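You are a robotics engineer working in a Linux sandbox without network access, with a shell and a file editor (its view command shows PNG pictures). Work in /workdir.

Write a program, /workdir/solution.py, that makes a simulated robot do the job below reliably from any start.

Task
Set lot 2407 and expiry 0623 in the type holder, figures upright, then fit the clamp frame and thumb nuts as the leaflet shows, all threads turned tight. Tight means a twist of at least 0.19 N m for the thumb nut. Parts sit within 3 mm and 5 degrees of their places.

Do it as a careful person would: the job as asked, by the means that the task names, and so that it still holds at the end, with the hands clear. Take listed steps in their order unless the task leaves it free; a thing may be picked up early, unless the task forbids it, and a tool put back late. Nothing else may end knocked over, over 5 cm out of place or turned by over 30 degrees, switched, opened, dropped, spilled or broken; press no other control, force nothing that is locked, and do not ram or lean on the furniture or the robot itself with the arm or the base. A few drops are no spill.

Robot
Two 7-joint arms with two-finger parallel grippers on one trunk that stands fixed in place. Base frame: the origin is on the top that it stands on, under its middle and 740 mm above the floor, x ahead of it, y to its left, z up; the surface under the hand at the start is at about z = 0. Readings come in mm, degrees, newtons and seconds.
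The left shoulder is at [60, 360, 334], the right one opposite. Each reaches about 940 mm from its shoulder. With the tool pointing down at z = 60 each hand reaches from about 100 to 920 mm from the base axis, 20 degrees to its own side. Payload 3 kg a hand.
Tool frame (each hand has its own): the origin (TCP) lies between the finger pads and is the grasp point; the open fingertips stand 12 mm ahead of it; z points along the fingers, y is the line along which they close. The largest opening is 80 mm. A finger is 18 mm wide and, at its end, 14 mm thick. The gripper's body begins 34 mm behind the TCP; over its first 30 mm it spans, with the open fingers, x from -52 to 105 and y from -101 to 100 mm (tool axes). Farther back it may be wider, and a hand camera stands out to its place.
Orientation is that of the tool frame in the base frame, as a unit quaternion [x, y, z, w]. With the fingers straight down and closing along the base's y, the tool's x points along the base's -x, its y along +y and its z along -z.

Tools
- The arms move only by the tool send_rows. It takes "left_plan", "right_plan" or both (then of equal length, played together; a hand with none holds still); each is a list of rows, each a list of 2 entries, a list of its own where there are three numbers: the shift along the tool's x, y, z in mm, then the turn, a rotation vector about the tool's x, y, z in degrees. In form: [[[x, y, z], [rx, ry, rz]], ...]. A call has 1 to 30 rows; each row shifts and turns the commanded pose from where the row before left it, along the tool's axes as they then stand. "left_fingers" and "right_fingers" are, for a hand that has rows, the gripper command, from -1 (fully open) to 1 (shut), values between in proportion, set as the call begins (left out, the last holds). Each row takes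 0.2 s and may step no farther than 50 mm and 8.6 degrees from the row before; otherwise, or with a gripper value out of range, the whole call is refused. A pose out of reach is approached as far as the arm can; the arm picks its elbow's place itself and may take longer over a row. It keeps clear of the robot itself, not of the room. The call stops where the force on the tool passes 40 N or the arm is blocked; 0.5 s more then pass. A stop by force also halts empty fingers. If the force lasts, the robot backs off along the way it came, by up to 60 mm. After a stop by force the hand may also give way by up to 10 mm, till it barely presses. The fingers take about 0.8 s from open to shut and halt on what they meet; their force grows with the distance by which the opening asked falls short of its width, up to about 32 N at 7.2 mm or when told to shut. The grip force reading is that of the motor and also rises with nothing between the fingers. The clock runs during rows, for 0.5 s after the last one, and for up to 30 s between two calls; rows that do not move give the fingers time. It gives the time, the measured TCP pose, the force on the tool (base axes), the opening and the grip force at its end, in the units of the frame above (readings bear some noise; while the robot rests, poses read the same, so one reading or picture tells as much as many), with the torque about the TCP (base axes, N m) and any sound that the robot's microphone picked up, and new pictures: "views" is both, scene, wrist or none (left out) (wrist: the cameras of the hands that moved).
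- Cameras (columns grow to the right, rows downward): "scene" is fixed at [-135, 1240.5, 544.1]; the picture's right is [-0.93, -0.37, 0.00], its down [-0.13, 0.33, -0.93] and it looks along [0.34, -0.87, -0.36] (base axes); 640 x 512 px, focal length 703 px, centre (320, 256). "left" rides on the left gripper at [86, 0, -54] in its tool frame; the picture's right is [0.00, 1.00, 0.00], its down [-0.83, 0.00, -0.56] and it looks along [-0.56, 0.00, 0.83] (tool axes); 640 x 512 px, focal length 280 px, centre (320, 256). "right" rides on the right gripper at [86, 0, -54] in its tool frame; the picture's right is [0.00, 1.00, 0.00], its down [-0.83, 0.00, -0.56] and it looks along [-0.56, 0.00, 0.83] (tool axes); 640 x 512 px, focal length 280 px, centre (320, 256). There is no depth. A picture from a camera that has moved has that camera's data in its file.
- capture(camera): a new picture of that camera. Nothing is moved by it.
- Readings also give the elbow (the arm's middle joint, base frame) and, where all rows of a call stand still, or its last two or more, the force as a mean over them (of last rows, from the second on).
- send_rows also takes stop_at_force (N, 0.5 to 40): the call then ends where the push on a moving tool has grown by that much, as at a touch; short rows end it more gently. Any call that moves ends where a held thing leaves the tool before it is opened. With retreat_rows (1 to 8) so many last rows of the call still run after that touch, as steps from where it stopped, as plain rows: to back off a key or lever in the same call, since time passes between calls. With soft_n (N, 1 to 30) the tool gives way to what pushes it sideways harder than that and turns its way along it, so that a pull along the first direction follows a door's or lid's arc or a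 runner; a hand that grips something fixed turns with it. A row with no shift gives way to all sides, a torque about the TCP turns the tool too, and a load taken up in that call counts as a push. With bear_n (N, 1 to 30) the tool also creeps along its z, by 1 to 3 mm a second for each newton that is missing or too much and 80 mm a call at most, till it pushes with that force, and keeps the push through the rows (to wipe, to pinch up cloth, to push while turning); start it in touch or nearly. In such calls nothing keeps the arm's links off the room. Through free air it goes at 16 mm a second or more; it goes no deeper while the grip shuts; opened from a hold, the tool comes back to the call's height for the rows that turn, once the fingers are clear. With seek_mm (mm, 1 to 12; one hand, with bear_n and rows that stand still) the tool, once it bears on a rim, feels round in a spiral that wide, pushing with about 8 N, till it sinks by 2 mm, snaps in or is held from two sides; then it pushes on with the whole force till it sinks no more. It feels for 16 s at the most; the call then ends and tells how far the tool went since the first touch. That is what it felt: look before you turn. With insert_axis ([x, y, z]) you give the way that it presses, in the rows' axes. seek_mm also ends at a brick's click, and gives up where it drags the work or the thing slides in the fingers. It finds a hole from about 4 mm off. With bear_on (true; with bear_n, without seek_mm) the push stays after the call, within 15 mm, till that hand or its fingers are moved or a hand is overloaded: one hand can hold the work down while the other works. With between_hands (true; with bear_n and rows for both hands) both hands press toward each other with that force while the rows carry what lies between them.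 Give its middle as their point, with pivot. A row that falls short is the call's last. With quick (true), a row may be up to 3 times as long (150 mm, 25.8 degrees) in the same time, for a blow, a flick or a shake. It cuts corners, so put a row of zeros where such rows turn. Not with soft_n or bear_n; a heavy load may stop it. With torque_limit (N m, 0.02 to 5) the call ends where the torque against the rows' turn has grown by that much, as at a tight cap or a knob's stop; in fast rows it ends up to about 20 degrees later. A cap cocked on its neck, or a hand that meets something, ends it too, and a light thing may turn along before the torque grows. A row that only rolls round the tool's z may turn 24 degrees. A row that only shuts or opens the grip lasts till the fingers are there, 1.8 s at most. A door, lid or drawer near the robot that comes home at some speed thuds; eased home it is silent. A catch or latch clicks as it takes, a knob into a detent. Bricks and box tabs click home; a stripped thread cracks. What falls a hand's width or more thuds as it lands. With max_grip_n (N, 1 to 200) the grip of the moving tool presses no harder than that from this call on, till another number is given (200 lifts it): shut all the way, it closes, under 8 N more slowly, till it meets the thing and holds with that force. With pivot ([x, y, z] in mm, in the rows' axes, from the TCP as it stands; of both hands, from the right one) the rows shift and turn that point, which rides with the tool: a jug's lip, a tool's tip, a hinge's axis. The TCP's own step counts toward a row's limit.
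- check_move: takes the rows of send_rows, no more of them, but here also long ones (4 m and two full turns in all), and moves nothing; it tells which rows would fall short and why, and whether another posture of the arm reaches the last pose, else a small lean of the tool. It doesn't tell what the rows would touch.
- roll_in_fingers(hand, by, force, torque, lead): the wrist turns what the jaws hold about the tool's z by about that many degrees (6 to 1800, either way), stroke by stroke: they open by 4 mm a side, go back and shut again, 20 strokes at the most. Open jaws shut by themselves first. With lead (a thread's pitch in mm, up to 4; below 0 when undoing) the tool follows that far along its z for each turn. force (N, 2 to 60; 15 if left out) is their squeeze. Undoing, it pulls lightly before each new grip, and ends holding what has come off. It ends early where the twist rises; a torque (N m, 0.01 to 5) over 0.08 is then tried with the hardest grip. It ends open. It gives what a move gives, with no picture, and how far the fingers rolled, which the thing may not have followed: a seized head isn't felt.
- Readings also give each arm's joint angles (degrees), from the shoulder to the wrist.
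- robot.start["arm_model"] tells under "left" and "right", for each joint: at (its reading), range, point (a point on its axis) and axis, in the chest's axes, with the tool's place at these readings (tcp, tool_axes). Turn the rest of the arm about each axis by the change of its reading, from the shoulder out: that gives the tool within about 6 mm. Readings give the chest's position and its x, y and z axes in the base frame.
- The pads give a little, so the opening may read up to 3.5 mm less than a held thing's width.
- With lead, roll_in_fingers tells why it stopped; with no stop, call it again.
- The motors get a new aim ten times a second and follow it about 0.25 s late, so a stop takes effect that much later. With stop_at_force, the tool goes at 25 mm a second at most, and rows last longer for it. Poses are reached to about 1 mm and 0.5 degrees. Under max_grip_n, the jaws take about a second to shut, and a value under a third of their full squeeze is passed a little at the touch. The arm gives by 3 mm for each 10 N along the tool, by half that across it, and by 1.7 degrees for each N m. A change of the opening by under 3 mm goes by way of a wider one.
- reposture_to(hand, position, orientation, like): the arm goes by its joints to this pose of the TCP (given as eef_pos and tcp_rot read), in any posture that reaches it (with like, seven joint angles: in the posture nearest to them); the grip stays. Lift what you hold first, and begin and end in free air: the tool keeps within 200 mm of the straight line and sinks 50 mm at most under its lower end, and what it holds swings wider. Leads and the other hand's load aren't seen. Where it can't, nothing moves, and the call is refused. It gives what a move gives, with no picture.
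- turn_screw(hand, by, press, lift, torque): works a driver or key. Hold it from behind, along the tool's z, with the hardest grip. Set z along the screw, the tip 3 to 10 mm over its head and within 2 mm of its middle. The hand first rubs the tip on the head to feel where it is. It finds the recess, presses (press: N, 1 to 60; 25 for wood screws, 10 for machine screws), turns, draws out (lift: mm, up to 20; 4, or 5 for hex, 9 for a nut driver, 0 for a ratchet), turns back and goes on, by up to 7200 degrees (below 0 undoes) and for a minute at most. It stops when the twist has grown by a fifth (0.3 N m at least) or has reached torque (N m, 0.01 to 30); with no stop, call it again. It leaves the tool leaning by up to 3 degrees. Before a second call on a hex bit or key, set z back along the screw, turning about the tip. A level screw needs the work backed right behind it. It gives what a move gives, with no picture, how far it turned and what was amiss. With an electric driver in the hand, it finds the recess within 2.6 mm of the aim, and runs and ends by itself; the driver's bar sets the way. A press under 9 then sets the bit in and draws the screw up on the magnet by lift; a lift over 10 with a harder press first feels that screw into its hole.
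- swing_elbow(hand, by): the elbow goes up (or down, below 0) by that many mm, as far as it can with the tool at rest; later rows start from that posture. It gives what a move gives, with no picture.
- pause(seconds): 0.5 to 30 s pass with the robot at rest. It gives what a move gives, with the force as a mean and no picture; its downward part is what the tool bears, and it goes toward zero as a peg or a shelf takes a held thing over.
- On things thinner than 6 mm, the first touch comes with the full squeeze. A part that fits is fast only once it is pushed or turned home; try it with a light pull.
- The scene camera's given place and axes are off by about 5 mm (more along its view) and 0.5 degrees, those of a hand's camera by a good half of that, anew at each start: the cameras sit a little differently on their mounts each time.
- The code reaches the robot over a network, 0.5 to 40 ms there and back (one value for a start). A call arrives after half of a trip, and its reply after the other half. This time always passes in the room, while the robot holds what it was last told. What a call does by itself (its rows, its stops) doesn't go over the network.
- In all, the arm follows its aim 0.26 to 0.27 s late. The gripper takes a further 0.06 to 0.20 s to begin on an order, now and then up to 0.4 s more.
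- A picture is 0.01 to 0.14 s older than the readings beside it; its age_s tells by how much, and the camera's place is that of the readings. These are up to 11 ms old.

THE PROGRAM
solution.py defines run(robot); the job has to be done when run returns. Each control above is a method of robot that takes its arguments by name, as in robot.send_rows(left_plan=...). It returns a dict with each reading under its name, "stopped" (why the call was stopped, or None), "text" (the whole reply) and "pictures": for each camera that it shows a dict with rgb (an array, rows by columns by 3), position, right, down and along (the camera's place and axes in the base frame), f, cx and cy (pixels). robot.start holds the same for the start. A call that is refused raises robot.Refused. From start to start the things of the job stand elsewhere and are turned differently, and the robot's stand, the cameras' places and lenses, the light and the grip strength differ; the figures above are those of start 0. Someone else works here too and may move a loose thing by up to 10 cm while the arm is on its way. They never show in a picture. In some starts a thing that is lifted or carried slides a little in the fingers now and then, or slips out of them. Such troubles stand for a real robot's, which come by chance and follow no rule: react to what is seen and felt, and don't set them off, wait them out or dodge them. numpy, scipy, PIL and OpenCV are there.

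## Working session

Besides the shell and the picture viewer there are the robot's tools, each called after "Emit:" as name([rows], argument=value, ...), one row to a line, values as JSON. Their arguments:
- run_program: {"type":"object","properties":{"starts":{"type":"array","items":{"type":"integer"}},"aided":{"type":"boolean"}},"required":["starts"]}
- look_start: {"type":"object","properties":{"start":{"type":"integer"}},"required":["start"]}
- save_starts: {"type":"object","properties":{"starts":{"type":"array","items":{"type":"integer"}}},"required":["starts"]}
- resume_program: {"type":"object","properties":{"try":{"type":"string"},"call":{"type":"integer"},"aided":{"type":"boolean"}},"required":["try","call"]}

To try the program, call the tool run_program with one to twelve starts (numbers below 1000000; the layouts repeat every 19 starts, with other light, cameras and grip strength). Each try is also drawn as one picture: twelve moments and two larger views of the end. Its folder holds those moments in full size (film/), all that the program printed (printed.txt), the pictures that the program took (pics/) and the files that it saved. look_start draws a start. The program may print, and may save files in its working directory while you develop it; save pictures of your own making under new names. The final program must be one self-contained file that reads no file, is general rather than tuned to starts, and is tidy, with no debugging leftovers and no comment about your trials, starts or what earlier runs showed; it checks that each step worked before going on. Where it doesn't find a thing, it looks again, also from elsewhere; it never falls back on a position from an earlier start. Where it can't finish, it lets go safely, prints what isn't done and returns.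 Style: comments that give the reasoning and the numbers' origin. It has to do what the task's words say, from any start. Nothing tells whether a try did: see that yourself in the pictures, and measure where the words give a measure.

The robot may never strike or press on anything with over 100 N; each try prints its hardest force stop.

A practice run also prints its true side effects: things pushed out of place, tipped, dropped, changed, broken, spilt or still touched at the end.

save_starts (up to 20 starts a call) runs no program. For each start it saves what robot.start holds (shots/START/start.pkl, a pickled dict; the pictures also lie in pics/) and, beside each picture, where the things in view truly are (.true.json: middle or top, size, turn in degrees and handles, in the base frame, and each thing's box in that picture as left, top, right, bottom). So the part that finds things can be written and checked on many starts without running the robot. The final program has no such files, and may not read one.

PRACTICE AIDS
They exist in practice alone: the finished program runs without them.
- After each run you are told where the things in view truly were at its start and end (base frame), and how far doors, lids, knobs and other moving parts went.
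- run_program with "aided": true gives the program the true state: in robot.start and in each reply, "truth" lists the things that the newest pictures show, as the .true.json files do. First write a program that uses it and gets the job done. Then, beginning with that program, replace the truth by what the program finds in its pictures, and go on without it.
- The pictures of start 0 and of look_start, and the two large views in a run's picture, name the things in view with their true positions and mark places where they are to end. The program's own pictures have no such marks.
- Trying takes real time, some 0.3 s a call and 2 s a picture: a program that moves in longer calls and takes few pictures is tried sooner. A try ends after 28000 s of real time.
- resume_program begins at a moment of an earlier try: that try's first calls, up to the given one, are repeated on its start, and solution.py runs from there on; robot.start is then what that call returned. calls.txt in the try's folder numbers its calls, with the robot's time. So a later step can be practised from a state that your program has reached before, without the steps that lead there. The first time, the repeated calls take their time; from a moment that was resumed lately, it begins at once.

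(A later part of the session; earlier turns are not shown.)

View /tmp/a.png

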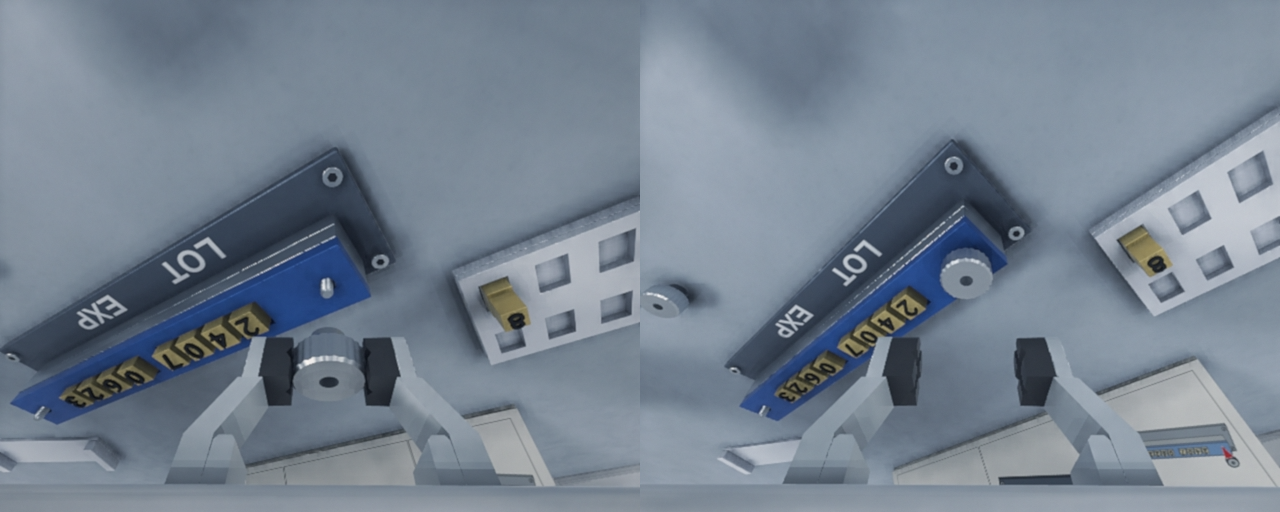

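Emit:
run_program(starts=[110,111,112,113,114,115,116,117,118,120])

```text
start 110: the program ran to its end; ended at 1026 s after 430 calls; force stops 0; side effects: none; picture: runs/046_start110/film.png
truly, at the start (base frame, mm): figure two type middle [263.0, 264.0, 14.0], turned -91.0 degrees; figure four type middle [229.0, 172.0, 22.0], turned -21.0 degrees; figure zero type middle [522.0, 338.0, 14.0], turned 75.0 degrees; figure seven type middle [425.0, 78.0, 14.0], turned 132.0 degrees; figure zero type middle [447.0, 271.0, 14.0], turned -23.0 degrees; figure six type middle [211.0, 432.0, 14.0], turned 143.0 degrees; figure two type middle [104.0, 203.0, 14.0], turned 15.0 degrees; figure three type middle [237.0, 322.0, 14.0], turned -29.0 degrees; blue clamp frame middle [289.0, -262.0, 18.0], turned -102.0 degrees; thumb nut middle [308.0, 0.0, 9.0], turned -47.0 degrees; thumb nut middle [377.0, 0.0, 9.0], turned -27.0 degrees; code leaflet middle [588.0, 29.0, 133.0], turned -85.0 degrees; figure one type middle [390.0, 341.0, 22.0], turned -90.0 degrees; type brush middle [635.0, 570.0, 17.0], turned -100.0 degrees; figure five type middle [340.0, 341.0, 22.0], turned -90.0 degrees; type board middle [365.0, 325.0, 7.0], turned -90.0 degrees
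truly, at the end (base frame, mm): figure two type middle [260.0, 122.0, 34.0], turned -90.0 degrees; figure four type middle [260.0, 104.0, 34.0], turned -90.0 degrees; figure zero type middle [260.0, 84.0, 34.0], turned -90.0 degrees; figure seven type middle [260.0, 65.0, 34.0], turned -90.0 degrees; figure zero type middle [260.0, 34.0, 34.0], turned -90.0 degrees; figure six type middle [260.0, 16.0, 34.0], turned -90.0 degrees; figure two type middle [260.0, -3.0, 34.0], turned -90.0 degrees; figure three type middle [260.0, -23.0, 34.0], turned -90.0 degrees; blue clamp frame middle [260.0, 50.0, 36.0], turned -90.0 degrees; thumb nut middle [260.0, -68.0, 49.0], turned 163.0 degrees; thumb nut middle [260.0, 168.0, 49.0], turned 121.0 degrees
figure 0 in pocket 3: the type is not where it was
the thumb nut at the EXP end: the nut has slipped
The code is set, the frame is on and both nuts are tight.

start 111: the program ran to its end; ended at 932 s after 373 calls; force stops 0; side effects: none; picture: runs/046_start111/film.png
truly, at the start (base frame, mm): figure four type middle [450.0, 182.0, 14.0], turned 174.0 degrees; figure zero type middle [366.0, 28.0, 14.0], turned 71.0 degrees; figure seven type middle [324.0, -9.0, 14.0], turned 62.0 degrees; figure six type middle [461.0, 75.0, 14.0], turned -64.0 degrees; figure two type middle [342.0, -150.0, 14.0], turned 2.0 degrees; figure three type middle [388.0, 94.0, 14.0], turned -153.0 degrees; blue clamp frame middle [312.0, -323.0, 18.0], turned -67.0 degrees; thumb nut middle [364.0, -98.0, 9.0], turned 178.0 degrees; thumb nut middle [471.0, -256.0, 9.0], turned 86.0 degrees; code leaflet middle [605.0, -34.0, 133.0], turned -87.0 degrees; figure eight type middle [340.0, 145.0, 22.0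], turned -90.0 degrees; figure one type middle [390.0, 241.0, 22.0], turned -90.0 degrees; type board middle [365.0, 225.0, 7.0], turned -90.0 degrees; figure five type middle [340.0, 241.0, 22.0], turned -90.0 degrees; magnifying glass middle [635.0, -550.0, 9.0], turned -70.0 degrees; frame rest middle [312.0, -323.0, 7.0], turned -67.0 degrees
truly, at the end (base frame, mm): figure two type middle [260.0, -104.0, 34.0], turned -90.0 degrees; figure four type middle [260.0, 4.0, 34.0], turned -90.0 degrees; figure zero type middle [260.0, -15.0, 34.0], turned 90.0 degrees; figure seven type middle [260.0, -34.0, 34.0], turned -90.0 degrees; figure zero type middle [260.0, -65.0, 34.0], turned -90.0 degrees; figure six type middle [260.0, -85.0, 34.0], turned -90.0 degrees; figure two type middle [260.0, 23.0, 34.0], turned -90.0 degrees; figure three type middle [260.0, -123.0, 34.0], turned -90.0 degrees; blue clamp frame middle [261.0, -51.0, 36.0], turned -90.0 degrees; thumb nut middle [260.0, 68.0, 49.0], turned -153.0 degrees; thumb nut middle [260.0, -168.0, 49.0], turned 86.0 degrees
The code is set, the frame is on and both nuts are tight.

start 112: the program ran to its end; ended at 966 s after 389 calls; force stops 0; side effects: none; picture: runs/046_start112/film.png
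truly, at the start (base frame, mm): figure two type middle [350.0, -55.0, 14.0], turned 91.0 degrees; figure four type middle [190.0, 105.0, 7.0], turned 141.0 degrees; figure zero type middle [371.0, 9.0, 14.0], turned 106.0 degrees; figure seven type middle [538.0, 294.0, 14.0], turned -160.0 degrees; figure zero type middle [193.0, 250.0, 14.0], turned -21.0 degrees; figure six type middle [388.0, -32.0, 14.0], turned -153.0 degrees; figure two type middle [195.0, 190.0, 14.0], turned 72.0 degrees; figure three type middle [323.0, 46.0, 14.0], turned 152.0 degrees; blue clamp frame middle [396.0, -291.0, 18.0], turned -106.0 degrees; thumb nut middle [130.0, -118.0, 9.0], turned -6.0 degrees; thumb nut middle [404.0, -83.0, 9.0], turned -23.0 degrees; figure one type middle [390.0, 241.0, 22.0], turned -90.0 degrees; figure five type middle [340.0, 241.0, 22.0], turned -90.0 degrees; type board middle [365.0, 225.0, 7.0], turned -90.0 degrees; figure eight type middle [340.0, 145.0, 22.0], turned -90.0 degrees; code leaflet middle [607.0, -56.0, 133.0], turned -90.0 degrees
truly, at the end (base frame, mm): figure two type middle [260.0, 22.0, 34.0], turned -90.0 degrees; figure four type middle [260.0, 3.0, 34.0], turned -90.0 degrees; figure zero type middle [260.0, -15.0, 34.0], turned 90.0 degrees; figure seven type middle [260.0, -34.0, 34.0], turned -90.0 degrees; figure zero type middle [260.0, -66.0, 34.0], turned -90.0 degrees; figure six type middle [260.0, -84.0, 34.0], turned -90.0 degrees; figure two type middle [260.0, -103.0, 34.0], turned -90.0 degrees; figure three type middle [260.0, -123.0, 34.0], turned -90.0 degrees; blue clamp frame middle [260.0, -51.0, 36.0], turned -90.0 degrees; thumb nut middle [260.0, -168.0, 49.0], turned 156.0 degrees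; thumb nut middle [260.0, 68.0, 49.0], turned 67.0 degrees
figure 4 in pocket 2: stopped in row 6 (right hand): the held thing left the tool; the commanded pose is now the measured one
the thumb nut at the EXP end: the nut has slipped
The code is set, the frame is on and both nuts are tight.

start 113: the program ran to its end; ended at 864 s after 357 calls; force stops 0; side effects: none; picture: runs/046_start113/film.png
truly, at the start (base frame, mm): figure two type middle [336.0, -93.0, 14.0], turned -142.0 degrees; figure four type middle [339.0, 18.0, 14.0], turned -23.0 degrees; figure zero type middle [424.0, -78.0, 14.0], turned 6.0 degrees; figure seven type middle [420.0, 25.0, 14.0], turned -15.0 degrees; figure zero type middle [380.0, -57.0, 14.0], turned -96.0 degrees; figure six type middle [469.0, 145.0, 14.0], turned 58.0 degrees; figure two type middle [458.0, -126.0, 14.0], turned 61.0 degrees; figure three type middle [330.0, 341.0, 14.0], turned -69.0 degrees; blue clamp frame middle [453.0, -322.0, 18.0], turned -74.0 degrees; thumb nut middle [328.0, -278.0, 9.0], turned -40.0 degrees; thumb nut middle [300.0, -169.0, 9.0], turned -10.0 degrees; code leaflet middle [620.0, -116.0, 133.0], turned -90.0 degrees; frame rest middle [453.0, -322.0, 7.0], turned -74.0 degrees; magnifying glass middle [635.0, -600.0, 9.0], turned -70.0 degrees; figure eight type middle [340.0, 95.0, 22.0], turned -90.0 degrees; figure one type middle [390.0, 191.0, 22.0], turned -90.0 degrees
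truly, at the end (base frame, mm): figure two type middle [260.0, -28.0, 34.0], turned -90.0 degrees; figure four type middle [260.0, -46.0, 34.0], turned -90.0 degrees; figure zero type middle [260.0, -116.0, 34.0], turned -90.0 degrees; figure seven type middle [260.0, -84.0, 34.0], turned -90.0 degrees; figure zero type middle [260.0, -66.0, 34.0], turned -90.0 degrees; figure six type middle [260.0, -135.0, 34.0], turned -90.0 degrees; figure two type middle [260.0, -154.0, 34.0], turned -90.0 degrees; figure three type middle [260.0, -173.0, 34.0], turned -90.0 degrees; blue clamp frame middle [260.0, -101.0, 36.0], turned -90.0 degrees; thumb nut middle [260.0, 18.0, 49.0], turned 52.0 degrees; thumb nut middle [260.0, -218.0, 49.0], turned -70.0 degrees
The code is set, the frame is on and both nuts are tight.

start 114: the program ran to its end; ended at 910 s after 389 calls; force stops 1, the hardest at 40 N; side effects: none; picture: runs/046_start114/film.png
truly, at the start (base frame, mm): figure two type middle [386.0, 184.0, 14.0], turned -125.0 degrees; figure four type middle [227.0, 213.0, 22.0], turned -2.0 degrees; figure zero type middle [400.0, 280.0, 14.0], turned -17.0 degrees; figure seven type middle [170.0, 505.0, 14.0], turned 48.0 degrees; figure zero type middle [223.0, 257.0, 22.0], turned 46.0 degrees; figure six type middle [365.0, 111.0, 14.0], turned -60.0 degrees; figure two type middle [329.0, 43.0, 14.0], turned 81.0 degrees; figure three type middle [453.0, 389.0, 14.0], turned 172.0 degrees; blue clamp frame middle [445.0, -112.0, 18.0], turned -100.0 degrees; thumb nut middle [220.0, -104.0, 9.0], turned -9.0 degrees; thumb nut middle [269.0, -35.0, 9.0], turned -95.0 degrees; figure one type middle [390.0, 441.0, 22.0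], turned -90.0 degrees; figure five type middle [340.0, 441.0, 22.0], turned -90.0 degrees; type board middle [365.0, 425.0, 7.0], turned -90.0 degrees; code leaflet middle [588.0, 257.0, 133.0], turned -90.0 degrees; figure eight type middle [340.0, 345.0, 22.0], turned -90.0 degrees
truly, at the end (base frame, mm): figure two type middle [260.0, 223.0, 34.0], turned -90.0 degrees; figure four type middle [260.0, 203.0, 34.0], turned -90.0 degrees; figure zero type middle [260.0, 134.0, 34.0], turned 90.0 degrees; figure seven type middle [260.0, 165.0, 34.0], turned -90.0 degrees; figure zero type middle [260.0, 185.0, 34.0], turned 90.0 degrees; figure six type middle [260.0, 116.0, 34.0], turned -90.0 degrees; figure two type middle [260.0, 97.0, 34.0], turned -90.0 degrees; figure three type middle [260.0, 77.0, 34.0], turned -90.0 degrees; blue clamp frame middle [260.0, 151.0, 36.0], turned -90.0 degrees; thumb nut middle [260.0, 32.0, 49.0], turned -72.0 degrees; thumb nut middle [260.0, 268.0, 49.0], turned 45.0 degrees
laying the parts out: the type is not as it was put down
figure 0 in pocket 5: the type is not where it was
The code is set, the frame is on and both nuts are tight.

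start 115: the program ran to its end; ended at 861 s after 352 calls; force stops 0; side effects: none; picture: runs/046_start115/film.png
truly, at the start (base frame, mm): figure two type middle [305.0, -134.0, 14.0], turned -25.0 degrees; figure four type middle [269.0, 295.0, 14.0], turned 26.0 degrees; figure zero type middle [467.0, 305.0, 14.0], turned -146.0 degrees; figure seven type middle [456.0, -66.0, 14.0], turned 83.0 degrees; figure zero type middle [467.0, 186.0, 14.0], turned -168.0 degrees; figure six type middle [322.0, -30.0, 14.0], turned 10.0 degrees; figure two type middle [401.0, -36.0, 14.0], turned 144.0 degrees; figure three type middle [369.0, -168.0, 14.0], turned 25.0 degrees; blue clamp frame middle [423.0, -334.0, 18.0], turned -85.0 degrees; thumb nut middle [235.0, -270.0, 9.0], turned -27.0 degrees; thumb nut middle [193.0, -185.0, 9.0], turned -150.0 degrees; code leaflet middle [606.0, -64.0, 133.0], turned -94.0 degrees; frame rest middle [423.0, -334.0, 7.0], turned -85.0 degrees; type brush middle [635.0, 470.0, 17.0], turned -100.0 degrees; figure one type middle [390.0, 241.0, 22.0], turned -90.0 degrees; type board middle [365.0, 225.0, 7.0], turned -90.0 degrees
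truly, at the end (base frame, mm): figure two type middle [260.0, -104.0, 34.0], turned -90.0 degrees; figure four type middle [260.0, 4.0, 34.0], turned -90.0 degrees; figure zero type middle [260.0, -65.0, 34.0], turned 90.0 degrees; figure seven type middle [260.0, -34.0, 34.0], turned -90.0 degrees; figure zero type middle [260.0, -16.0, 34.0], turned -90.0 degrees; figure six type middle [260.0, -85.0, 34.0], turned -90.0 degrees; figure two type middle [260.0, 22.0, 34.0], turned -90.0 degrees; figure three type middle [260.0, -122.0, 34.0], turned -90.0 degrees; blue clamp frame middle [261.0, -50.0, 36.0], turned -90.0 degrees; thumb nut middle [260.0, -168.0, 49.0], turned 147.0 degrees; thumb nut middle [260.0, 68.0, 49.0], turned -153.0 degrees
The code is set, the frame is on and both nuts are tight.

start 116: the program ran to its end; ended at 903 s after 379 calls; force stops 0; side effects: none; picture: runs/046_start116/film.png
truly, at the start (base frame, mm): figure two type middle [312.0, 81.0, 7.0], turned -7.0 degrees; figure zero type middle [461.0, -28.0, 14.0], turned -112.0 degrees; figure seven type middle [366.0, -12.0, 14.0], turned -101.0 degrees; figure zero type middle [188.0, 274.0, 14.0], turned -94.0 degrees; figure six type middle [251.0, 360.0, 14.0], turned 168.0 degrees; figure two type middle [410.0, 76.0, 14.0], turned -51.0 degrees; blue clamp frame middle [436.0, -322.0, 18.0], turned -106.0 degrees; thumb nut middle [399.0, -116.0, 9.0], turned 126.0 degrees; thumb nut middle [314.0, -317.0, 9.0], turned 145.0 degrees; frame rest middle [436.0, -322.0, 7.0], turned -106.0 degrees; code leaflet middle [616.0, -72.0, 133.0], turned -90.0 degrees; figure one type middle [390.0, 241.0, 22.0], turned -90.0 degrees; type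 board middle [365.0, 225.0, 7.0], turned -90.0 degrees; figure five type middle [340.0, 241.0, 22.0], turned -90.0 degrees; figure eight type middle [340.0, 145.0, 22.0], turned -90.0 degrees; magnifying glass middle [635.0, -550.0, 9.0], turned -70.0 degrees
truly, at the end (base frame, mm): figure two type middle [260.0, -104.0, 34.0], turned -90.0 degrees; figure four type middle [260.0, 3.0, 34.0], turned -90.0 degrees; figure zero type middle [260.0, -16.0, 34.0], turned 90.0 degrees; figure seven type middle [260.0, -35.0, 34.0], turned -90.0 degrees; figure zero type middle [260.0, -66.0, 34.0], turned 90.0 degrees; figure six type middle [260.0, -85.0, 34.0], turned -90.0 degrees; figure two type middle [260.0, 22.0, 34.0], turned -90.0 degrees; figure three type middle [260.0, -123.0, 34.0], turned -90.0 degrees; blue clamp frame middle [260.0, -49.0, 36.0], turned -90.0 degrees; thumb nut middle [260.0, 68.0, 49.0], turned -175.0 degrees; thumb nut middle [260.0, -168.0, 49.0], turned 148.0 degrees
The code is set, the frame is on and both nuts are tight.

start 117: the program ran to its end; ended at 954 s after 414 calls; force stops 0; side effects: none; picture: runs/046_start117/film.png
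truly, at the start (base frame, mm): figure two type middle [218.0, 246.0, 14.0], turned 66.0 degrees; figure four type middle [413.0, 128.0, 14.0], turned 41.0 degrees; figure zero type middle [492.0, 94.0, 14.0], turned 178.0 degrees; figure two type middle [399.0, -11.0, 14.0], turned 107.0 degrees; blue clamp frame middle [300.0, -331.0, 18.0], turned -85.0 degrees; thumb nut middle [229.0, -292.0, 9.0], turned -50.0 degrees; code leaflet middle [539.0, -192.0, 133.0], turned -94.0 degrees; frame rest middle [300.0, -331.0, 7.0], turned -85.0 degrees; figure one type middle [340.0, 191.0, 22.0], turned -90.0 degrees; magnifying glass middle [585.0, -600.0, 9.0], turned -70.0 degrees; type board middle [315.0, 175.0, 7.0], turned -90.0 degrees; figure five type middle [290.0, 191.0, 22.0], turned -90.0 degrees; type brush middle [585.0, 420.0, 17.0], turned -100.0 degrees
truly, at the end (base frame, mm): figure zero type middle [210.0, -116.0, 34.0], turned 90.0 degrees; figure six type middle [210.0, -135.0, 34.0], turned -90.0 degrees; figure two type middle [210.0, -154.0, 34.0], turned -90.0 degrees; figure three type middle [210.0, -173.0, 34.0], turned -90.0 degrees; blue clamp frame middle [210.0, -100.0, 36.0], turned -90.0 degrees; thumb nut middle [210.0, -218.0, 49.0], turned -66.0 degrees; thumb nut middle [210.0, 18.0, 49.0], turned -53.0 degrees
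The code is set, the frame is on and both nuts are tight.

start 118: the program ran to its end; ended at 952 s after 386 calls; force stops 1, the hardest at 40 N; side effects: none; picture: runs/046_start118/film.png
truly, at the start (base frame, mm): figure two type middle [341.0, -14.0, 14.0], turned -116.0 degrees; figure four type middle [571.0, 258.0, 14.0], turned -106.0 degrees; figure zero type middle [187.0, 172.0, 14.0], turned -127.0 degrees; figure seven type middle [329.0, 98.0, 14.0], turned 14.0 degrees; figure zero type middle [285.0, 387.0, 14.0], turned 82.0 degrees; figure six type middle [349.0, 54.0, 14.0], turned -45.0 degrees; figure two type middle [269.0, 243.0, 14.0], turned 125.0 degrees; figure three type middle [506.0, 235.0, 14.0], turned 144.0 degrees; blue clamp frame middle [388.0, -209.0, 18.0], turned -77.0 degrees; thumb nut middle [447.0, -13.0, 9.0], turned -176.0 degrees; thumb nut middle [411.0, -373.0, 9.0], turned -174.0 degrees; code leaflet middle [598.0, -39.0, 133.0], turned -85.0 degrees; figure one type middle [390.0, 241.0, 22.0], turned -90.0 degrees; figure five type middle [340.0, 241.0, 22.0], turned -90.0 degrees; type board middle [365.0, 225.0, 7.0], turned -90.0 degrees; type brush middle [635.0, 470.0, 17.0], turned -100.0 degrees
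truly, at the end (base frame, mm): figure two type middle [260.0, 22.0, 34.0], turned -90.0 degrees; figure four type middle [260.0, 3.0, 34.0], turned -90.0 degrees; figure zero type middle [260.0, -16.0, 34.0], turned -90.0 degrees; figure seven type middle [260.0, -35.0, 34.0], turned -90.0 degrees; figure zero type middle [260.0, -66.0, 34.0], turned 90.0 degrees; figure six type middle [260.0, -85.0, 34.0], turned -90.0 degrees; figure two type middle [260.0, -103.0, 34.0], turned -90.0 degrees; figure three type middle [260.0, -123.0, 34.0], turned -90.0 degrees; blue clamp frame middle [261.0, -51.0, 36.0], turned -90.0 degrees; thumb nut middle [260.0, 68.0, 49.0], turned 35.0 degrees; thumb nut middle [260.0, -168.0, 49.0], turned 128.0 degrees
figure 4 in pocket 2: the type is not where it was
figure 6 in pocket 6: stopped in row 6 (left hand): the held thing left the tool; the commanded pose is now the measured one
figure 6 in pocket 6: the type has slipped
The code is set, the frame is on and both nuts are tight.

start 120: the program ran to its end; ended at 1121 s after 520 calls; force stops 0; side effects: none; picture: runs/046_start120/film.png
truly, at the start (base frame, mm): figure two type middle [280.0, 229.0, 14.0], turned -52.0 degrees; figure four type middle [329.0, 176.0, 14.0], turned -134.0 degrees; figure zero type middle [394.0, -270.0, 14.0], turned -35.0 degrees; figure seven type middle [329.0, -325.0, 14.0], turned 113.0 degrees; figure zero type middle [305.0, -189.0, 14.0], turned 8.0 degrees; figure six type middle [267.0, -60.0, 7.0], turned -33.0 degrees; figure three type middle [263.0, -157.0, 14.0], turned -39.0 degrees; blue clamp frame middle [283.0, -498.0, 18.0], turned -71.0 degrees; thumb nut middle [284.0, -250.0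, 9.0], turned -102.0 degrees; code leaflet middle [545.0, -175.0, 133.0], turned -91.0 degrees; frame rest middle [283.0, -498.0, 7.0], turned -71.0 degrees; figure one type middle [364.0, -5.0, 22.0], turned -85.0 degrees; type board middle [340.0, -23.0, 7.0], turned -85.0 degrees; figure eight type middle [322.0, -105.0, 22.0], turned -85.0 degrees; figure five type middle [314.0, -9.0, 22.0], turned -85.0 degrees
truly, at the end (base frame, mm): figure two type middle [210.0, -127.0, 34.0], turned -90.0 degrees; figure four type middle [210.0, -146.0, 34.0], turned -90.0 degrees; figure zero type middle [210.0, -216.0, 34.0], turned -90.0 degrees; figure seven type middle [210.0, -185.0, 34.0], turned -90.0 degrees; figure zero type middle [210.0, -166.0, 34.0], turned 90.0 degrees; figure six type middle [210.0, -235.0, 34.0], turned -90.0 degrees; figure two type middle [210.0, -254.0, 34.0], turned -90.0 degrees; figure three type middle [210.0, -273.0, 34.0], turned -90.0 degrees; blue clamp frame middle [255.0, -200.0, 8.0], turned 90.0 degrees; thumb nut middle [221.0, 15.0, 9.0], turned -63.0 degrees; thumb nut middle [340.0, -315.0, 9.0], turned -131.0 degrees
the clamp frame: stopped (right hand): the held thing left the tool; the commanded pose is now the measured one
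the clamp frame: there is no way to take hold of the frame
the clamp frame: there is no way to take hold of the frame
the clamp frame: there is no way to take hold of the frame
the clamp frame: there is no way to take hold of the frame
the clamp frame: there is no way to take hold of the frame
the clamp frame: there is no way to take hold of the frame
the clamp frame: there is no way to take hold of the frame
the clamp frame: there is no way to take hold of the frame
the clamp frame: there is no way to take hold of the frame
the clamp frame: there is no way to take hold of the frame
the clamp frame: there is no way to take hold of the frame
the clamp frame: there is no way to take hold of the frame
the clamp frame: there is no way to take hold of the frame
the clamp frame: there is no way to take hold of the frame
the clamp frame: there is no way to take hold of the frame
the clamp frame: there is no way to take hold of the frame
the clamp frame: there is no way to take hold of the frame
the clamp frame: there is no way to take hold of the frame
the clamp frame: there is no way to take hold of the frame
the clamp frame: there is no way to take hold of the frame
the clamp frame: there is no way to take hold of the frame
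the clamp frame: there is no way to take hold of the frame
the clamp frame: there is no way to take hold of the frame
the clamp frame: there is no way to take hold of the frame
the clamp frame: there is no way to take hold of the frame
the clamp frame: there is no way to take hold of the frame
the clamp frame: there is no way to take hold of the frame
the clamp frame: there is no way to take hold of the frame
the clamp frame: there is no way to take hold of the frame
the clamp frame: there is no way to take hold of the frame
the clamp frame: there is no way to take hold of the frame
the clamp frame: there is no way to take hold of the frame
the clamp frame: there is no way to take hold of the frame
the clamp frame: there is no way to take hold of the frame
the clamp frame: there is no way to take hold of the frame
the clamp frame: there is no way to take hold of the frame
the clamp frame: there is no way to take hold of the frame
Not done: the clamp frame; the thumb nut at the LOT end; the thumb nut at the EXP end
```

```bash
cd /workdir; ls runs/046_start117/pics/*.png | tail -6; ls runs/046_start120/pics/*.png | tail -4; python - <<'E'
import cv2,numpy as np,glob
a=sorted(glob.glob('runs/046_start120/pics/*.png'))[-2:]; b=sorted(glob.glob('runs/046_start117/pics/*.png'))[-5:-3]
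cv2.imwrite('/tmp/a.png',np.vstack([np.hstack([cv2.imread(f) for f in r]) for r in (a,b)])); print(a,b)
E
```

```text
runs/046_start117/pics/328_left.png
runs/046_start117/pics/337_left.png
runs/046_start117/pics/392_left.png
runs/046_start117/pics/395_left.png
runs/046_start117/pics/409_left.png
runs/046_start117/pics/462_left.png
runs/046_start120/pics/565_left.png
runs/046_start120/pics/567_left.png
runs/046_start120/pics/569_left.png
runs/046_start120/pics/571_left.png
['runs/046_start120/pics/569_left.png', 'runs/046_start120/pics/571_left.png'] ['runs/046_start117/pics/337_left.png', 'runs/046_start117/pics/392_left.png']
```

View /tmp/a.png

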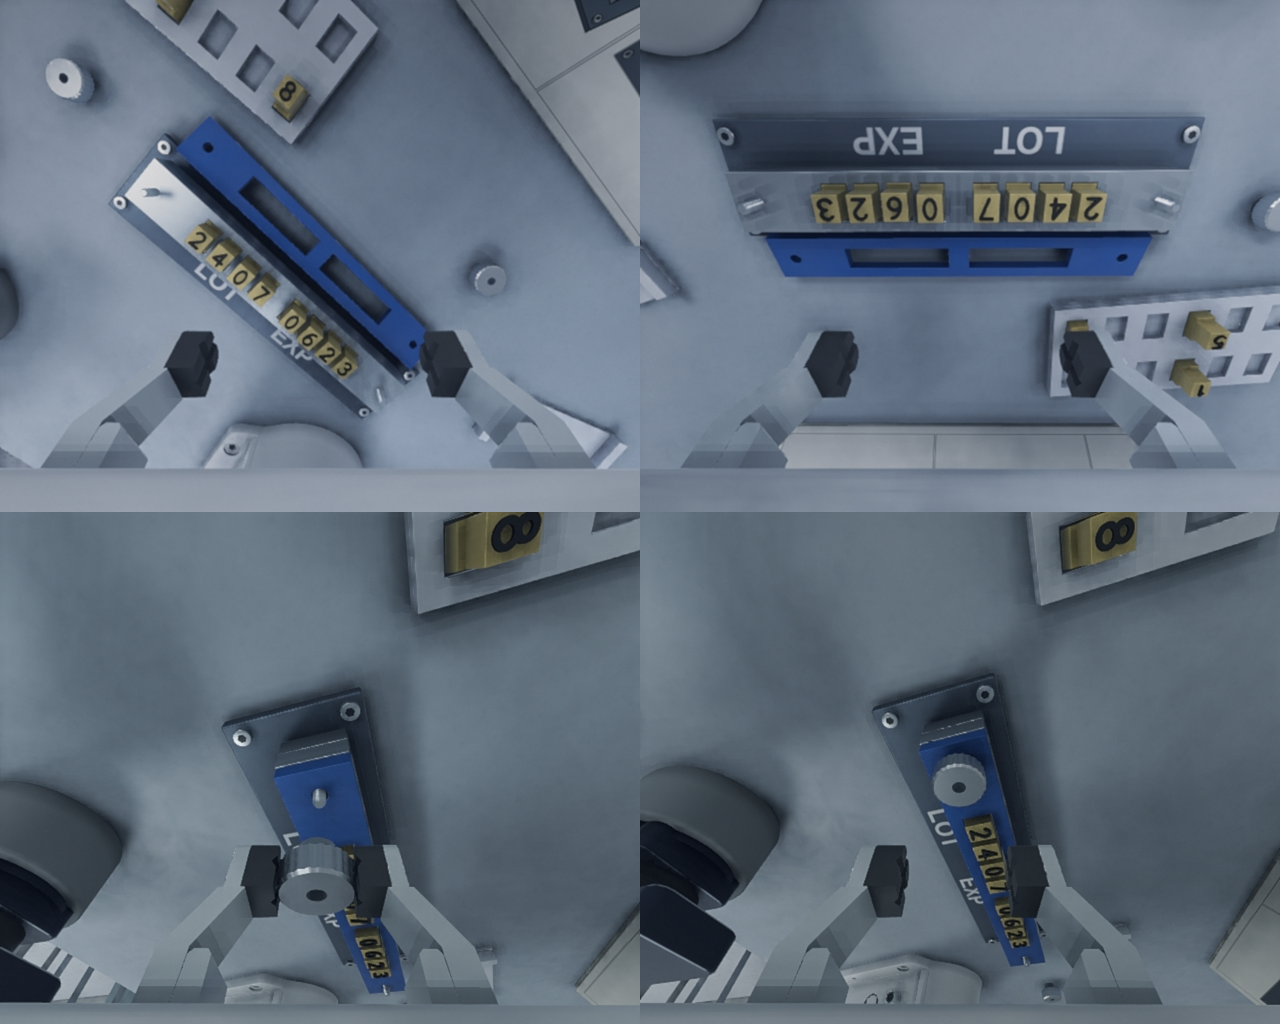

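```bash
cd /workdir; ls; cmp solution.py /tmp/final_v1.py && echo same; wc -l src/*.py; cat build.sh; ls runs | tail -15
```

```text
build.sh
dev
pics
runs
shots
show_truth.py
solution.py
src
start0
same
    15 src/00_head.py
   166 src/10_geometry.py
   145 src/20_arms.py
    84 src/30_view.py
    61 src/35_parts.py
   232 src/40_finding.py
   134 src/45_types.py
   142 src/48_nuts.py
   329 src/50_scene.py
   313 src/60_rig.py
   108 src/70_grips.py
   427 src/80_job.py
   320 src/90_steps.py
  2476 total
#!/bin/bash
cd /workdir
if [ -n "$1" ]; then cat src/*.py dev/debug.py dev/$1.py > solution.py
else python - <<'P'
import glob,re
text='\n\n\n'.join(open(f).read().strip('\n') for f in sorted(glob.glob('src/*.py')))+'\n'
text=re.sub(r'(?m)^ +log\(.*\n','',text)
open('solution.py','w').write(text)
P
fi
python -c "compile(open('solution.py').read(),'s','exec')"
045_start105
045_start106
045_start107
045_start108
045_start109
046_start110
046_start111
046_start112
046_start113
046_start114
046_start115
046_start116
046_start117
046_start118
046_start120
```

```bash
cd /workdir; cat src/00_head.py src/10_geometry.py src/35_parts.py src/70_grips.py
```

```text
"""Set lot 2407 and expiry 0623 in the type holder, fit the clamp frame and tighten the thumb nuts."""

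from functools import lru_cache, partial
from itertools import product

import cv2
import numpy as np
from numpy.linalg import norm
from scipy import ndimage
from scipy.linalg import block_diag
from scipy.spatial.distance import cdist
from scipy.spatial.transform import Rotation

CODE = '2407' + '0623'

# ---------------------------------------------------------------------------
# Geometry. Millimetres and degrees, in the base frame unless said otherwise.
# ---------------------------------------------------------------------------

X, Y, Z = np.eye(3)


def vec(*values):
    return np.array(values, float)


def rot(axis, degrees):
    """Rotation matrices about a coordinate axis (0, 1, 2); takes arrays of angles."""
    a = np.radians(np.asarray(degrees, float))
    i, j, k = axis, (axis + 1) % 3, (axis + 2) % 3
    R = np.zeros(a.shape + (3, 3))
    R[..., i, i] = 1
    R[..., j, j] = R[..., k, k] = np.cos(a)
    R[..., k, j] = np.sin(a)
    R[..., j, k] = -np.sin(a)
    return R


def turn(rotvec):
    return Rotation.from_rotvec(rotvec, degrees=True).as_matrix()


def rotvec(R):
    return Rotation.from_matrix(R).as_rotvec(degrees=True)


def apply(R, v):
    return (R @ np.asarray(v, float)[..., None])[..., 0]


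def flip(R):
    return np.swapaxes(R, -1, -2)


def wrap(degrees):
    return (degrees + 180) % 360 - 180


def unit(v):
    return v / np.maximum(norm(v, axis=-1, keepdims=True), 1e-9)


def heading(v):
    return np.degrees(np.arctan2(v[1], v[0]))


def angle_between(a, b):
    return np.degrees(np.arccos(np.clip(unit(a) @ unit(b), -1, 1)))


def down(yaw, lean=0):
    """Tool pointing down. Yaw 0 closes along the base's y; a positive lean lifts the camera."""
    return rot(2, yaw) @ np.diag([-1.0, 1.0, -1.0]) @ rot(1, lean)


class Pose:
    """A place and an orientation; a @ b chains them, a(points) carries points."""

    def __init__(self, p, R=None):
        self.p = np.array(p, float)
        self.R = np.eye(3) if R is None else np.array(R, float)

    def __matmul__(self, other):
        return Pose(self(other.p), self.R @ other.R)

    def __call__(self, points):
        return np.asarray(points, float) @ self.R.T + self.p

    def inverse(self):
        return Pose(-self.R.T @ self.p, self.R.T)

    def shifted(self, by):
        return Pose(self.p + by, self.R)

    def nudged(self, step):
        """Shifted by step[:3] and turned about its own origin by step[3:], in base axes."""
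        return Pose(self.p + step[:3], turn(step[3:]) @ self.R)

    def is_near(self, other, distance, degrees):
        return norm(self.p - other.p) < distance and norm(rotvec(other.R.T @ self.R)) < degrees

    @property
    def yaw(self):
        return heading(self.R[:, 0])


def flat_pose(x, y, z, yaw):
    return Pose((x, y, z), rot(2, yaw))


class Boxes:
    """A set of oriented boxes: centres c, axes R and half sizes h."""

    def __init__(self, c, R, h):
        self.c, self.R, self.h = c, R, h

    @staticmethod
    def spanning(*spans):
        """From rows of (x0, x1, y0, y1, z0, z1)."""
        s = np.array(spans, float).reshape(-1, 3, 2)
        return Boxes(s.mean(2), np.tile(np.eye(3), (len(s), 1, 1)), abs(s[..., 1] - s[..., 0]) / 2)

    @staticmethod
    def join(sets):
        return Boxes(*(np.concatenate([getattr(b, k) for b in sets]) for k in 'cRh'))

    def at(self, pose):
        return Boxes(pose(self.c), pose.R @ self.R, self.h)

    def corners(self):
        signs = np.array(list(product((-1, 1), repeat=3)))
        return (self.c[:, None] + (signs * self.h[:, None]) @ flip(self.R)).reshape(-1, 3)

    def distance(self, points):
        """Signed distance of points (..., 3) to each box: (..., boxes)."""
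        d = abs(np.einsum('...bi,bij->...bj', points[..., None, :] - self.c, self.R)) - self.h
        return norm(np.maximum(d, 0), axis=-1) + np.minimum(d.max(-1), 0)

    def gap(self, p, R, other, reach=40.0):
        """Least gap, up to reach, between `other` and these boxes carried to each of n poses.

        The widest of the 15 separating axes of two boxes never overstates their distance.
        """
        c = p[:, None] + self.c @ flip(R)
        n, a, b = np.nonzero(other.distance(c) - norm(self.h, axis=1)[:, None] < reach)
        A, B = flip(R[n] @ self.R[a]), flip(other.R[b])
        axes = np.concatenate([A, B, np.cross(A[:, :, None], B[:, None]).reshape(-1, 9, 3)], 1)
        length = norm(axes, axis=-1)
        apart = (abs(apply(axes, c[n, a] - other.c[b])) - apply(abs(axes @ flip(A)), self.h[a])
                 - apply(abs(axes @ flip(B)), other.h[b]))
        apart = np.where(length > 1e-3, apart / np.maximum(length, 1e-3), -np.inf)
        least = np.full(len(p), reach)
        np.minimum.at(least, n, apart.max(1, initial=-np.inf))
        return least

    def only(self, keep):
        return Boxes(self.c[keep], self.R[keep], self.h[keep])

    def near(self, point, reach):
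        return self.only(self.distance(point) < reach)

    def above(self, z):
        return self.only(self.c[:, 2] + (abs(self.R[:, 2]) * self.h).sum(1) > z)

    def grown(self, by):
        return Boxes(self.c, self.R, self.h + by)

    def depth(self, start, directions):
        """How many times its direction each ray from one point goes before it meets a box."""
        o = np.einsum('bi,bij->bj', start - self.c, self.R)
        d = np.einsum('ni,bij->nbj', directions, self.R)
        d = np.where(abs(d) < 1e-9, 1e-9, d)
        t0, t1 = (-self.h - o) / d, (self.h - o) / d
        enter, leave = np.minimum(t0, t1).max(-1), np.maximum(t0, t1).min(-1)
        return np.where((enter < leave) & (leave > 0), enter, np.inf).min(1, initial=np.inf)

    def blocks(self, start, ends):
        """Whether the sight lines from one point to each of `ends` pass through any box."""
        return self.depth(start, ends - start) < 1


# ---------------------------------------------------------------------------
# The things of the job, each in its own frame. Sizes are measured on calibrated pictures.
# ---------------------------------------------------------------------------

# Holder: origin on the table under the middle of its block, x the way that upright figures
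# point, LOT at +y. The labelled base plate reaches out towards the reader.
PLATE_TOP, POCKET_FLOOR, BLOCK_TOP, STUD_TOP = 8.0, 20.0, 32.0, 48.0
BLOCK_HALF, POCKET_HALF = vec(18, 133), vec(11.45, 7.45)
POCKETS_Y = vec(72.5, 53.5, 34.5, 15.5, -15.5, -34.5, -53.5, -72.5)  # in reading order
STUDS_Y = vec(118, -118)

# Type: origin under the middle of its foot, with the axes that the holder has once it is set.
# From below: the foot's chamfer, the foot, the head. The black figure stands 2 mm proud of that.
TYPE = Boxes.spanning((-10.3, 10.3, -6.3, 6.3, 0, 1.8), (-10.9, 10.9, -6.9, 6.9, 1.8, 12),
                      (-7.9, 7.9, -6.9, 6.9, 12, 26))
TYPE_FACE = Boxes.spanning((-7.9, 7.9, -6.9, 6.9, 25.9, 28))
TYPE_MIDDLE, FIGURE_Z = vec(0, 0, 13), 27.3

# Thumb nut: origin under its collar. The knurl is 26 mm across, with a flat top of 24 mm.
NUT = Boxes.spanning((-7, 7, -7, 7, 0, 7), (-12, 12, -12, 12, 7, 18))
NUT_PROFILE = (0, 7, 7.1, 8, 17, 18), (7, 7, 12, 13, 13, 12)  # heights and radii
NUT_MIDDLE = vec(0, 0, 12)
PITCH = 1.0  # M6

# Clamp frame: origin under its middle. Two rails and three bars leave a window for each group of heads.
FRAME_THICKNESS = 8.0
FRAME = Boxes.spanning(*((x0, x1, y0, y1, 0, FRAME_THICKNESS) for x0, x1, y0, y1 in (
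    (-17.9, -8.9, -132.9, 132.9), (8.9, 17.9, -132.9, 132.9),
    (-8.9, 8.9, -132.9, -80.6), (-8.9, 8.9, -7.4, 7.4), (-8.9, 8.9, 80.6, 132.9))))

NOTHING = Boxes.spanning((0, 1, 0, 1, -101, -100))
SHAPES = {'type': TYPE, 'nut': NUT, 'frame': FRAME}
CORNERS = {'type': TYPE.corners(), 'frame': FRAME.corners(),  # the points that a part can rest on
           'nut': np.concatenate([radius * rot(2, range(0, 360, 15))[:, 0] + z * Z
                                  for radius, z in ((7, 0), (13, 7.2), (13, 18))])}
MIDDLES = {'type': TYPE_MIDDLE, 'nut': NUT_MIDDLE, 'frame': vec(0, 0, FRAME_THICKNESS / 2)}

HOLDER = Boxes.spanning((-46, 31, -151, 151, 0, PLATE_TOP), (-18, 18, -133, 133, 0, BLOCK_TOP),
                        *((-3, 3, y - 3, y + 3, 0, STUD_TOP) for y in STUDS_Y),
                        *((x - 6, x + 6, y - 6, y + 6, 0, 12) for x in (-36, 22) for y in (-142, 142)))  # screws
FULL_HOLDER = Boxes.spanning((-18, 18, -133, 133, 0, 40), (-8, 8, -80, 80, 0, 48),  # with frame, types and nuts
                             *((-13, 13, y - 13, y + 13, 0, 58) for y in STUDS_Y))
BOARD = Boxes.spanning((-49, 49, -99, 99, 0, 13))
BOARD_SOCKETS = list(product((-25, 25), range(-80, 81, 32)))
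FRAME_REST = Boxes.spanning((-28, 28, -70, 70, 0, 5), (-28, 28, -70, -57, 0, 14), (-28, 28, 57, 70, 0, 14))
# The leaflet's origin is the middle of its lower edge; it is 420 by 297 mm and leans back by 27 degrees.
LEAFLET = Boxes.spanning((-2, 150, -213, 213, -70, 300)).at(Pose((0, 0, 0), rot(1, 27)))
# An arm's foot is round at the front (four boxes make an octagon) and wider behind.
ARM_BASES = Boxes.join([Boxes.spanning((-74, 74, -31, 31, 0, 45)).at(flat_pose(60, y, 0, yaw))
                        for y in (-360, 360) for yaw in (0, 45, 90, 135)]
                       + [Boxes.spanning((-100, 77, y - 98, y + 98, 0, 45)) for y in (-360, 360)])
# Heights at which a part can rest: table, plate or board socket, board, frame rest, pocket, block, frame.
LEVELS = vec(0, PLATE_TOP, 13, 14, POCKET_FLOOR, BLOCK_TOP, BLOCK_TOP + FRAME_THICKNESS)
THREAD_START = STUD_TOP - 1.5  # the stud's tip goes this far into a nut before the thread takes


def resting(kind, R):
    """The pose of a part that is turned by R and lies on z = 0 with its middle over the origin."""
    return Pose(vec(*-(R @ MIDDLES[kind])[:2], -(CORNERS[kind] @ R[2]).min()), R)


# ---------------------------------------------------------------------------
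# Ways to hold a part.
# ---------------------------------------------------------------------------

# Pairs of opposite faces: a pose midway between them with y across, their half sizes along that
# pose's x and z, their distance, and how far down its z the fingers may go: across a type's head
# they must stay off its shoulders. A type or the frame is fitted by its first pair.
FACES = {
    'type': [(flat_pose(0, 0, 19, 90), vec(7, 7), 16.0, -5.5),  # across the head
             (flat_pose(0, 0, 15, 0), vec(8, 11), 14.0, -np.inf),  # by the wide sides
             (flat_pose(0, 0, 7, 90), vec(7, 5), 22.0, -np.inf),  # across the foot
             (Pose((0, 0, 14), rot(0, 90)), vec(8, 7), 28.0, -np.inf)],  # from end to end
    'nut': [(flat_pose(0, 0, 12.5, yaw), vec(0.5, 5.5), 26.0, -np.inf) for yaw in range(0, 180, 15)],
    'frame': [(flat_pose(0, y, 4, 90), vec(7, 4), 36.0, -np.inf) for y in (0, -15, 15, -30, 30, -45, 45)],
}
PAD_MIDDLE, PAD_HALF = vec(0, 0, 3), 8.0  # the pads are 18 mm square; their outermost millimetre is not relied on
FINGER_EDGES = np.array([(s * FINGER_HALF_WIDTH, 0, z) for s in (-1, 1) for z in np.linspace(FINGERTIP, -16, 15)]
                        + [(s * FINGER_HALF_WIDTH, 0, FINGERTIP) for s in np.linspace(-1, 1, 11)])
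# The hand may lean while it fits a part, to keep off the leaflet or an arm's foot.
FITTING_LEANS = {'type': (0, -15, 15, -30, 30), 'nut': (0, -15, 15), 'frame': (0, -15, 15)}
FLOOR_GAP = 1.5  # between the gripper and what a part rests on


class Grip:
    def __init__(self, tool, centre, width, cost, give=4.5):
        self.tool = tool  # the tool's pose in the part's frame
        self.centre = centre  # the point between the gripped faces, likewise
        self.width, self.cost = width, cost
        self.give = give  # how much less the opening may read; the pads give by up to 3.5 mm

    @property
    def shut(self):
        """The gripper as far as it may close."""
        return hand_boxes(self.width - self.give)


def grips(kind, poses, purpose):
    """Grips that suit a part resting in each of these poses, for 'fitting' or for 'moving' it."""
    return grips_by_gravity(kind, tuple(tuple(pose.R[2].round(3)) for pose in poses), purpose)


@lru_cache(maxsize=None)
def grips_by_gravity(kind, ups, purpose):
    """All that counts of a pose is which way is up in the part's own frame."""
    ups, found = np.array(ups), []
    floors = (CORNERS[kind] @ ups.T).min(0)
    offsets = np.array([(x, 0, z) for x in np.arange(-14, 14.1, 1) for z in np.arange(-14, 14.1, 0.5)])
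    for face, half, width, lowest in FACES[kind][:1] if purpose == 'fitting' and kind != 'nut' else FACES[kind]:
        up, corners = ups @ face.R, hand_boxes(width + 16).corners()
        spots = np.array(list(product(np.linspace(-1, 1, 7), (0,), np.linspace(-1, 1, 7)))) * (half[0], 0, half[1])
        for yaw, lean in product((0, 180), FITTING_LEANS[kind] if purpose == 'fitting' else range(-180, 180, 5)):
            R = down(yaw, lean)
            slant = np.degrees(np.arccos(np.clip(-up @ R[:, 2], -1, 1))).max()
            if slant > 63 or abs(up[:, 1]).max() > 0.14:
                continue  # the hand comes from above, and the fingers close level
            tcp = offsets - R @ PAD_MIDDLE
            edges = tcp[:, None] + FINGER_EDGES @ R.T
            covered = (abs(spots @ R - (offsets @ R)[:, None]) < PAD_HALF).all(-1).mean(1)
            good = ((covered > 0.25) & ((edges[..., 2] >= lowest) | (abs(edges[..., 0]) > half[0] + 3)).all(1)
                    & (face(tcp) @ ups.T + (corners @ R.T @ up.T).min(0) >= floors + FLOOR_GAP).all(1))
            merit = np.where(good, np.minimum(covered / 0.7, 1) - 0.03 * norm(offsets, axis=1), -np.inf)
            if good.any():
                cost = 2 * (1 - merit.max()) + slant / (12 if purpose == 'fitting' else 40) + norm(face.p[:2]) / 15
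                found.append(Grip(face @ Pose(tcp[merit.argmax()], R), face.p, width, cost))
    return sorted(found, key=lambda grip: grip.cost)


def rough_grips(part):
    """Ways just to get a part between the pads, however it lies: also askew, or with the pads' corners."""
    yaws, stations, found = range(0, 360, 10), (0,), []
    if part.kind == 'frame':  # across it, anywhere along its length
        yaws, stations = heading(part.pose.R[:, 1]) + vec(0, 180), range(-120, 121, 20)
    for yaw, lean, station in product(yaws, range(-60, 61, 10), stations):
        R, centre = down(yaw, lean), MIDDLES[part.kind] + station * Y
        across = (CORNERS[part.kind] - centre) @ part.pose.R.T @ R[:, 1]
        for x, z in product((0, -6, 6), (0, 4, 7.5, 10)):
            tcp = part.pose(centre) - R @ (PAD_MIDDLE + (x, -(across.max() + across.min()) / 2, z))
            cost = (np.hypot(x, z) + np.ptp(across)) / 4 + (abs(lean) + abs(station)) / 30
            found.append(Grip(part.pose.inverse() @ Pose(tcp, R), centre, np.ptp(across) + 2, cost, np.ptp(across) - 3))
    return sorted(found, key=lambda grip: grip.cost)


class Rest:
    """A way to put a part down: it is let go tipped by a rotation vector, and rocks from there into `pose`."""

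    def __init__(self, kind, R, tip=0 * X):
        self.pose, self.cost = resting(kind, R), norm(tip) / 15
        tipped, corners = Pose((0, 0, 0), turn(tip)) @ self.pose, CORNERS[kind]
        edge = corners[tipped(corners)[:, 2].argmin()]
        self.let_go = tipped.shifted(self.pose(edge) * (1, 1, 0) - tipped(edge))


def rests(kind, R, *tips):
    return [Rest(kind, R)] + [Rest(kind, R, s * tip) for tip in tips for s in (-1, 1)]


# Near the table the hand can only swing through about 85 degrees, so parts are let go a little
# short of upright. A type would topple beyond 28 degrees about x or 40 about y, a nut beyond 31.
UPRIGHT = {'type': rests('type', np.eye(3), 10 * X, 19 * X, 20 * Y, 30 * Y),
           'nut': rests('nut', np.eye(3), 10 * X, 20 * X),
           'frame': rests('frame', np.eye(3))}
# The halfway house for a part that is upside down.
ON_ITS_SIDE = {'type': [rest for spin, tip in ((90 * X, 25 * X), (102 * Y, 15 * Y)) for s in (-1, 1)
                        for rest in rests('type', turn(s * spin), tip)],
               'nut': rests('nut', rot(0, 90), 16 * X),
               'frame': []}
```

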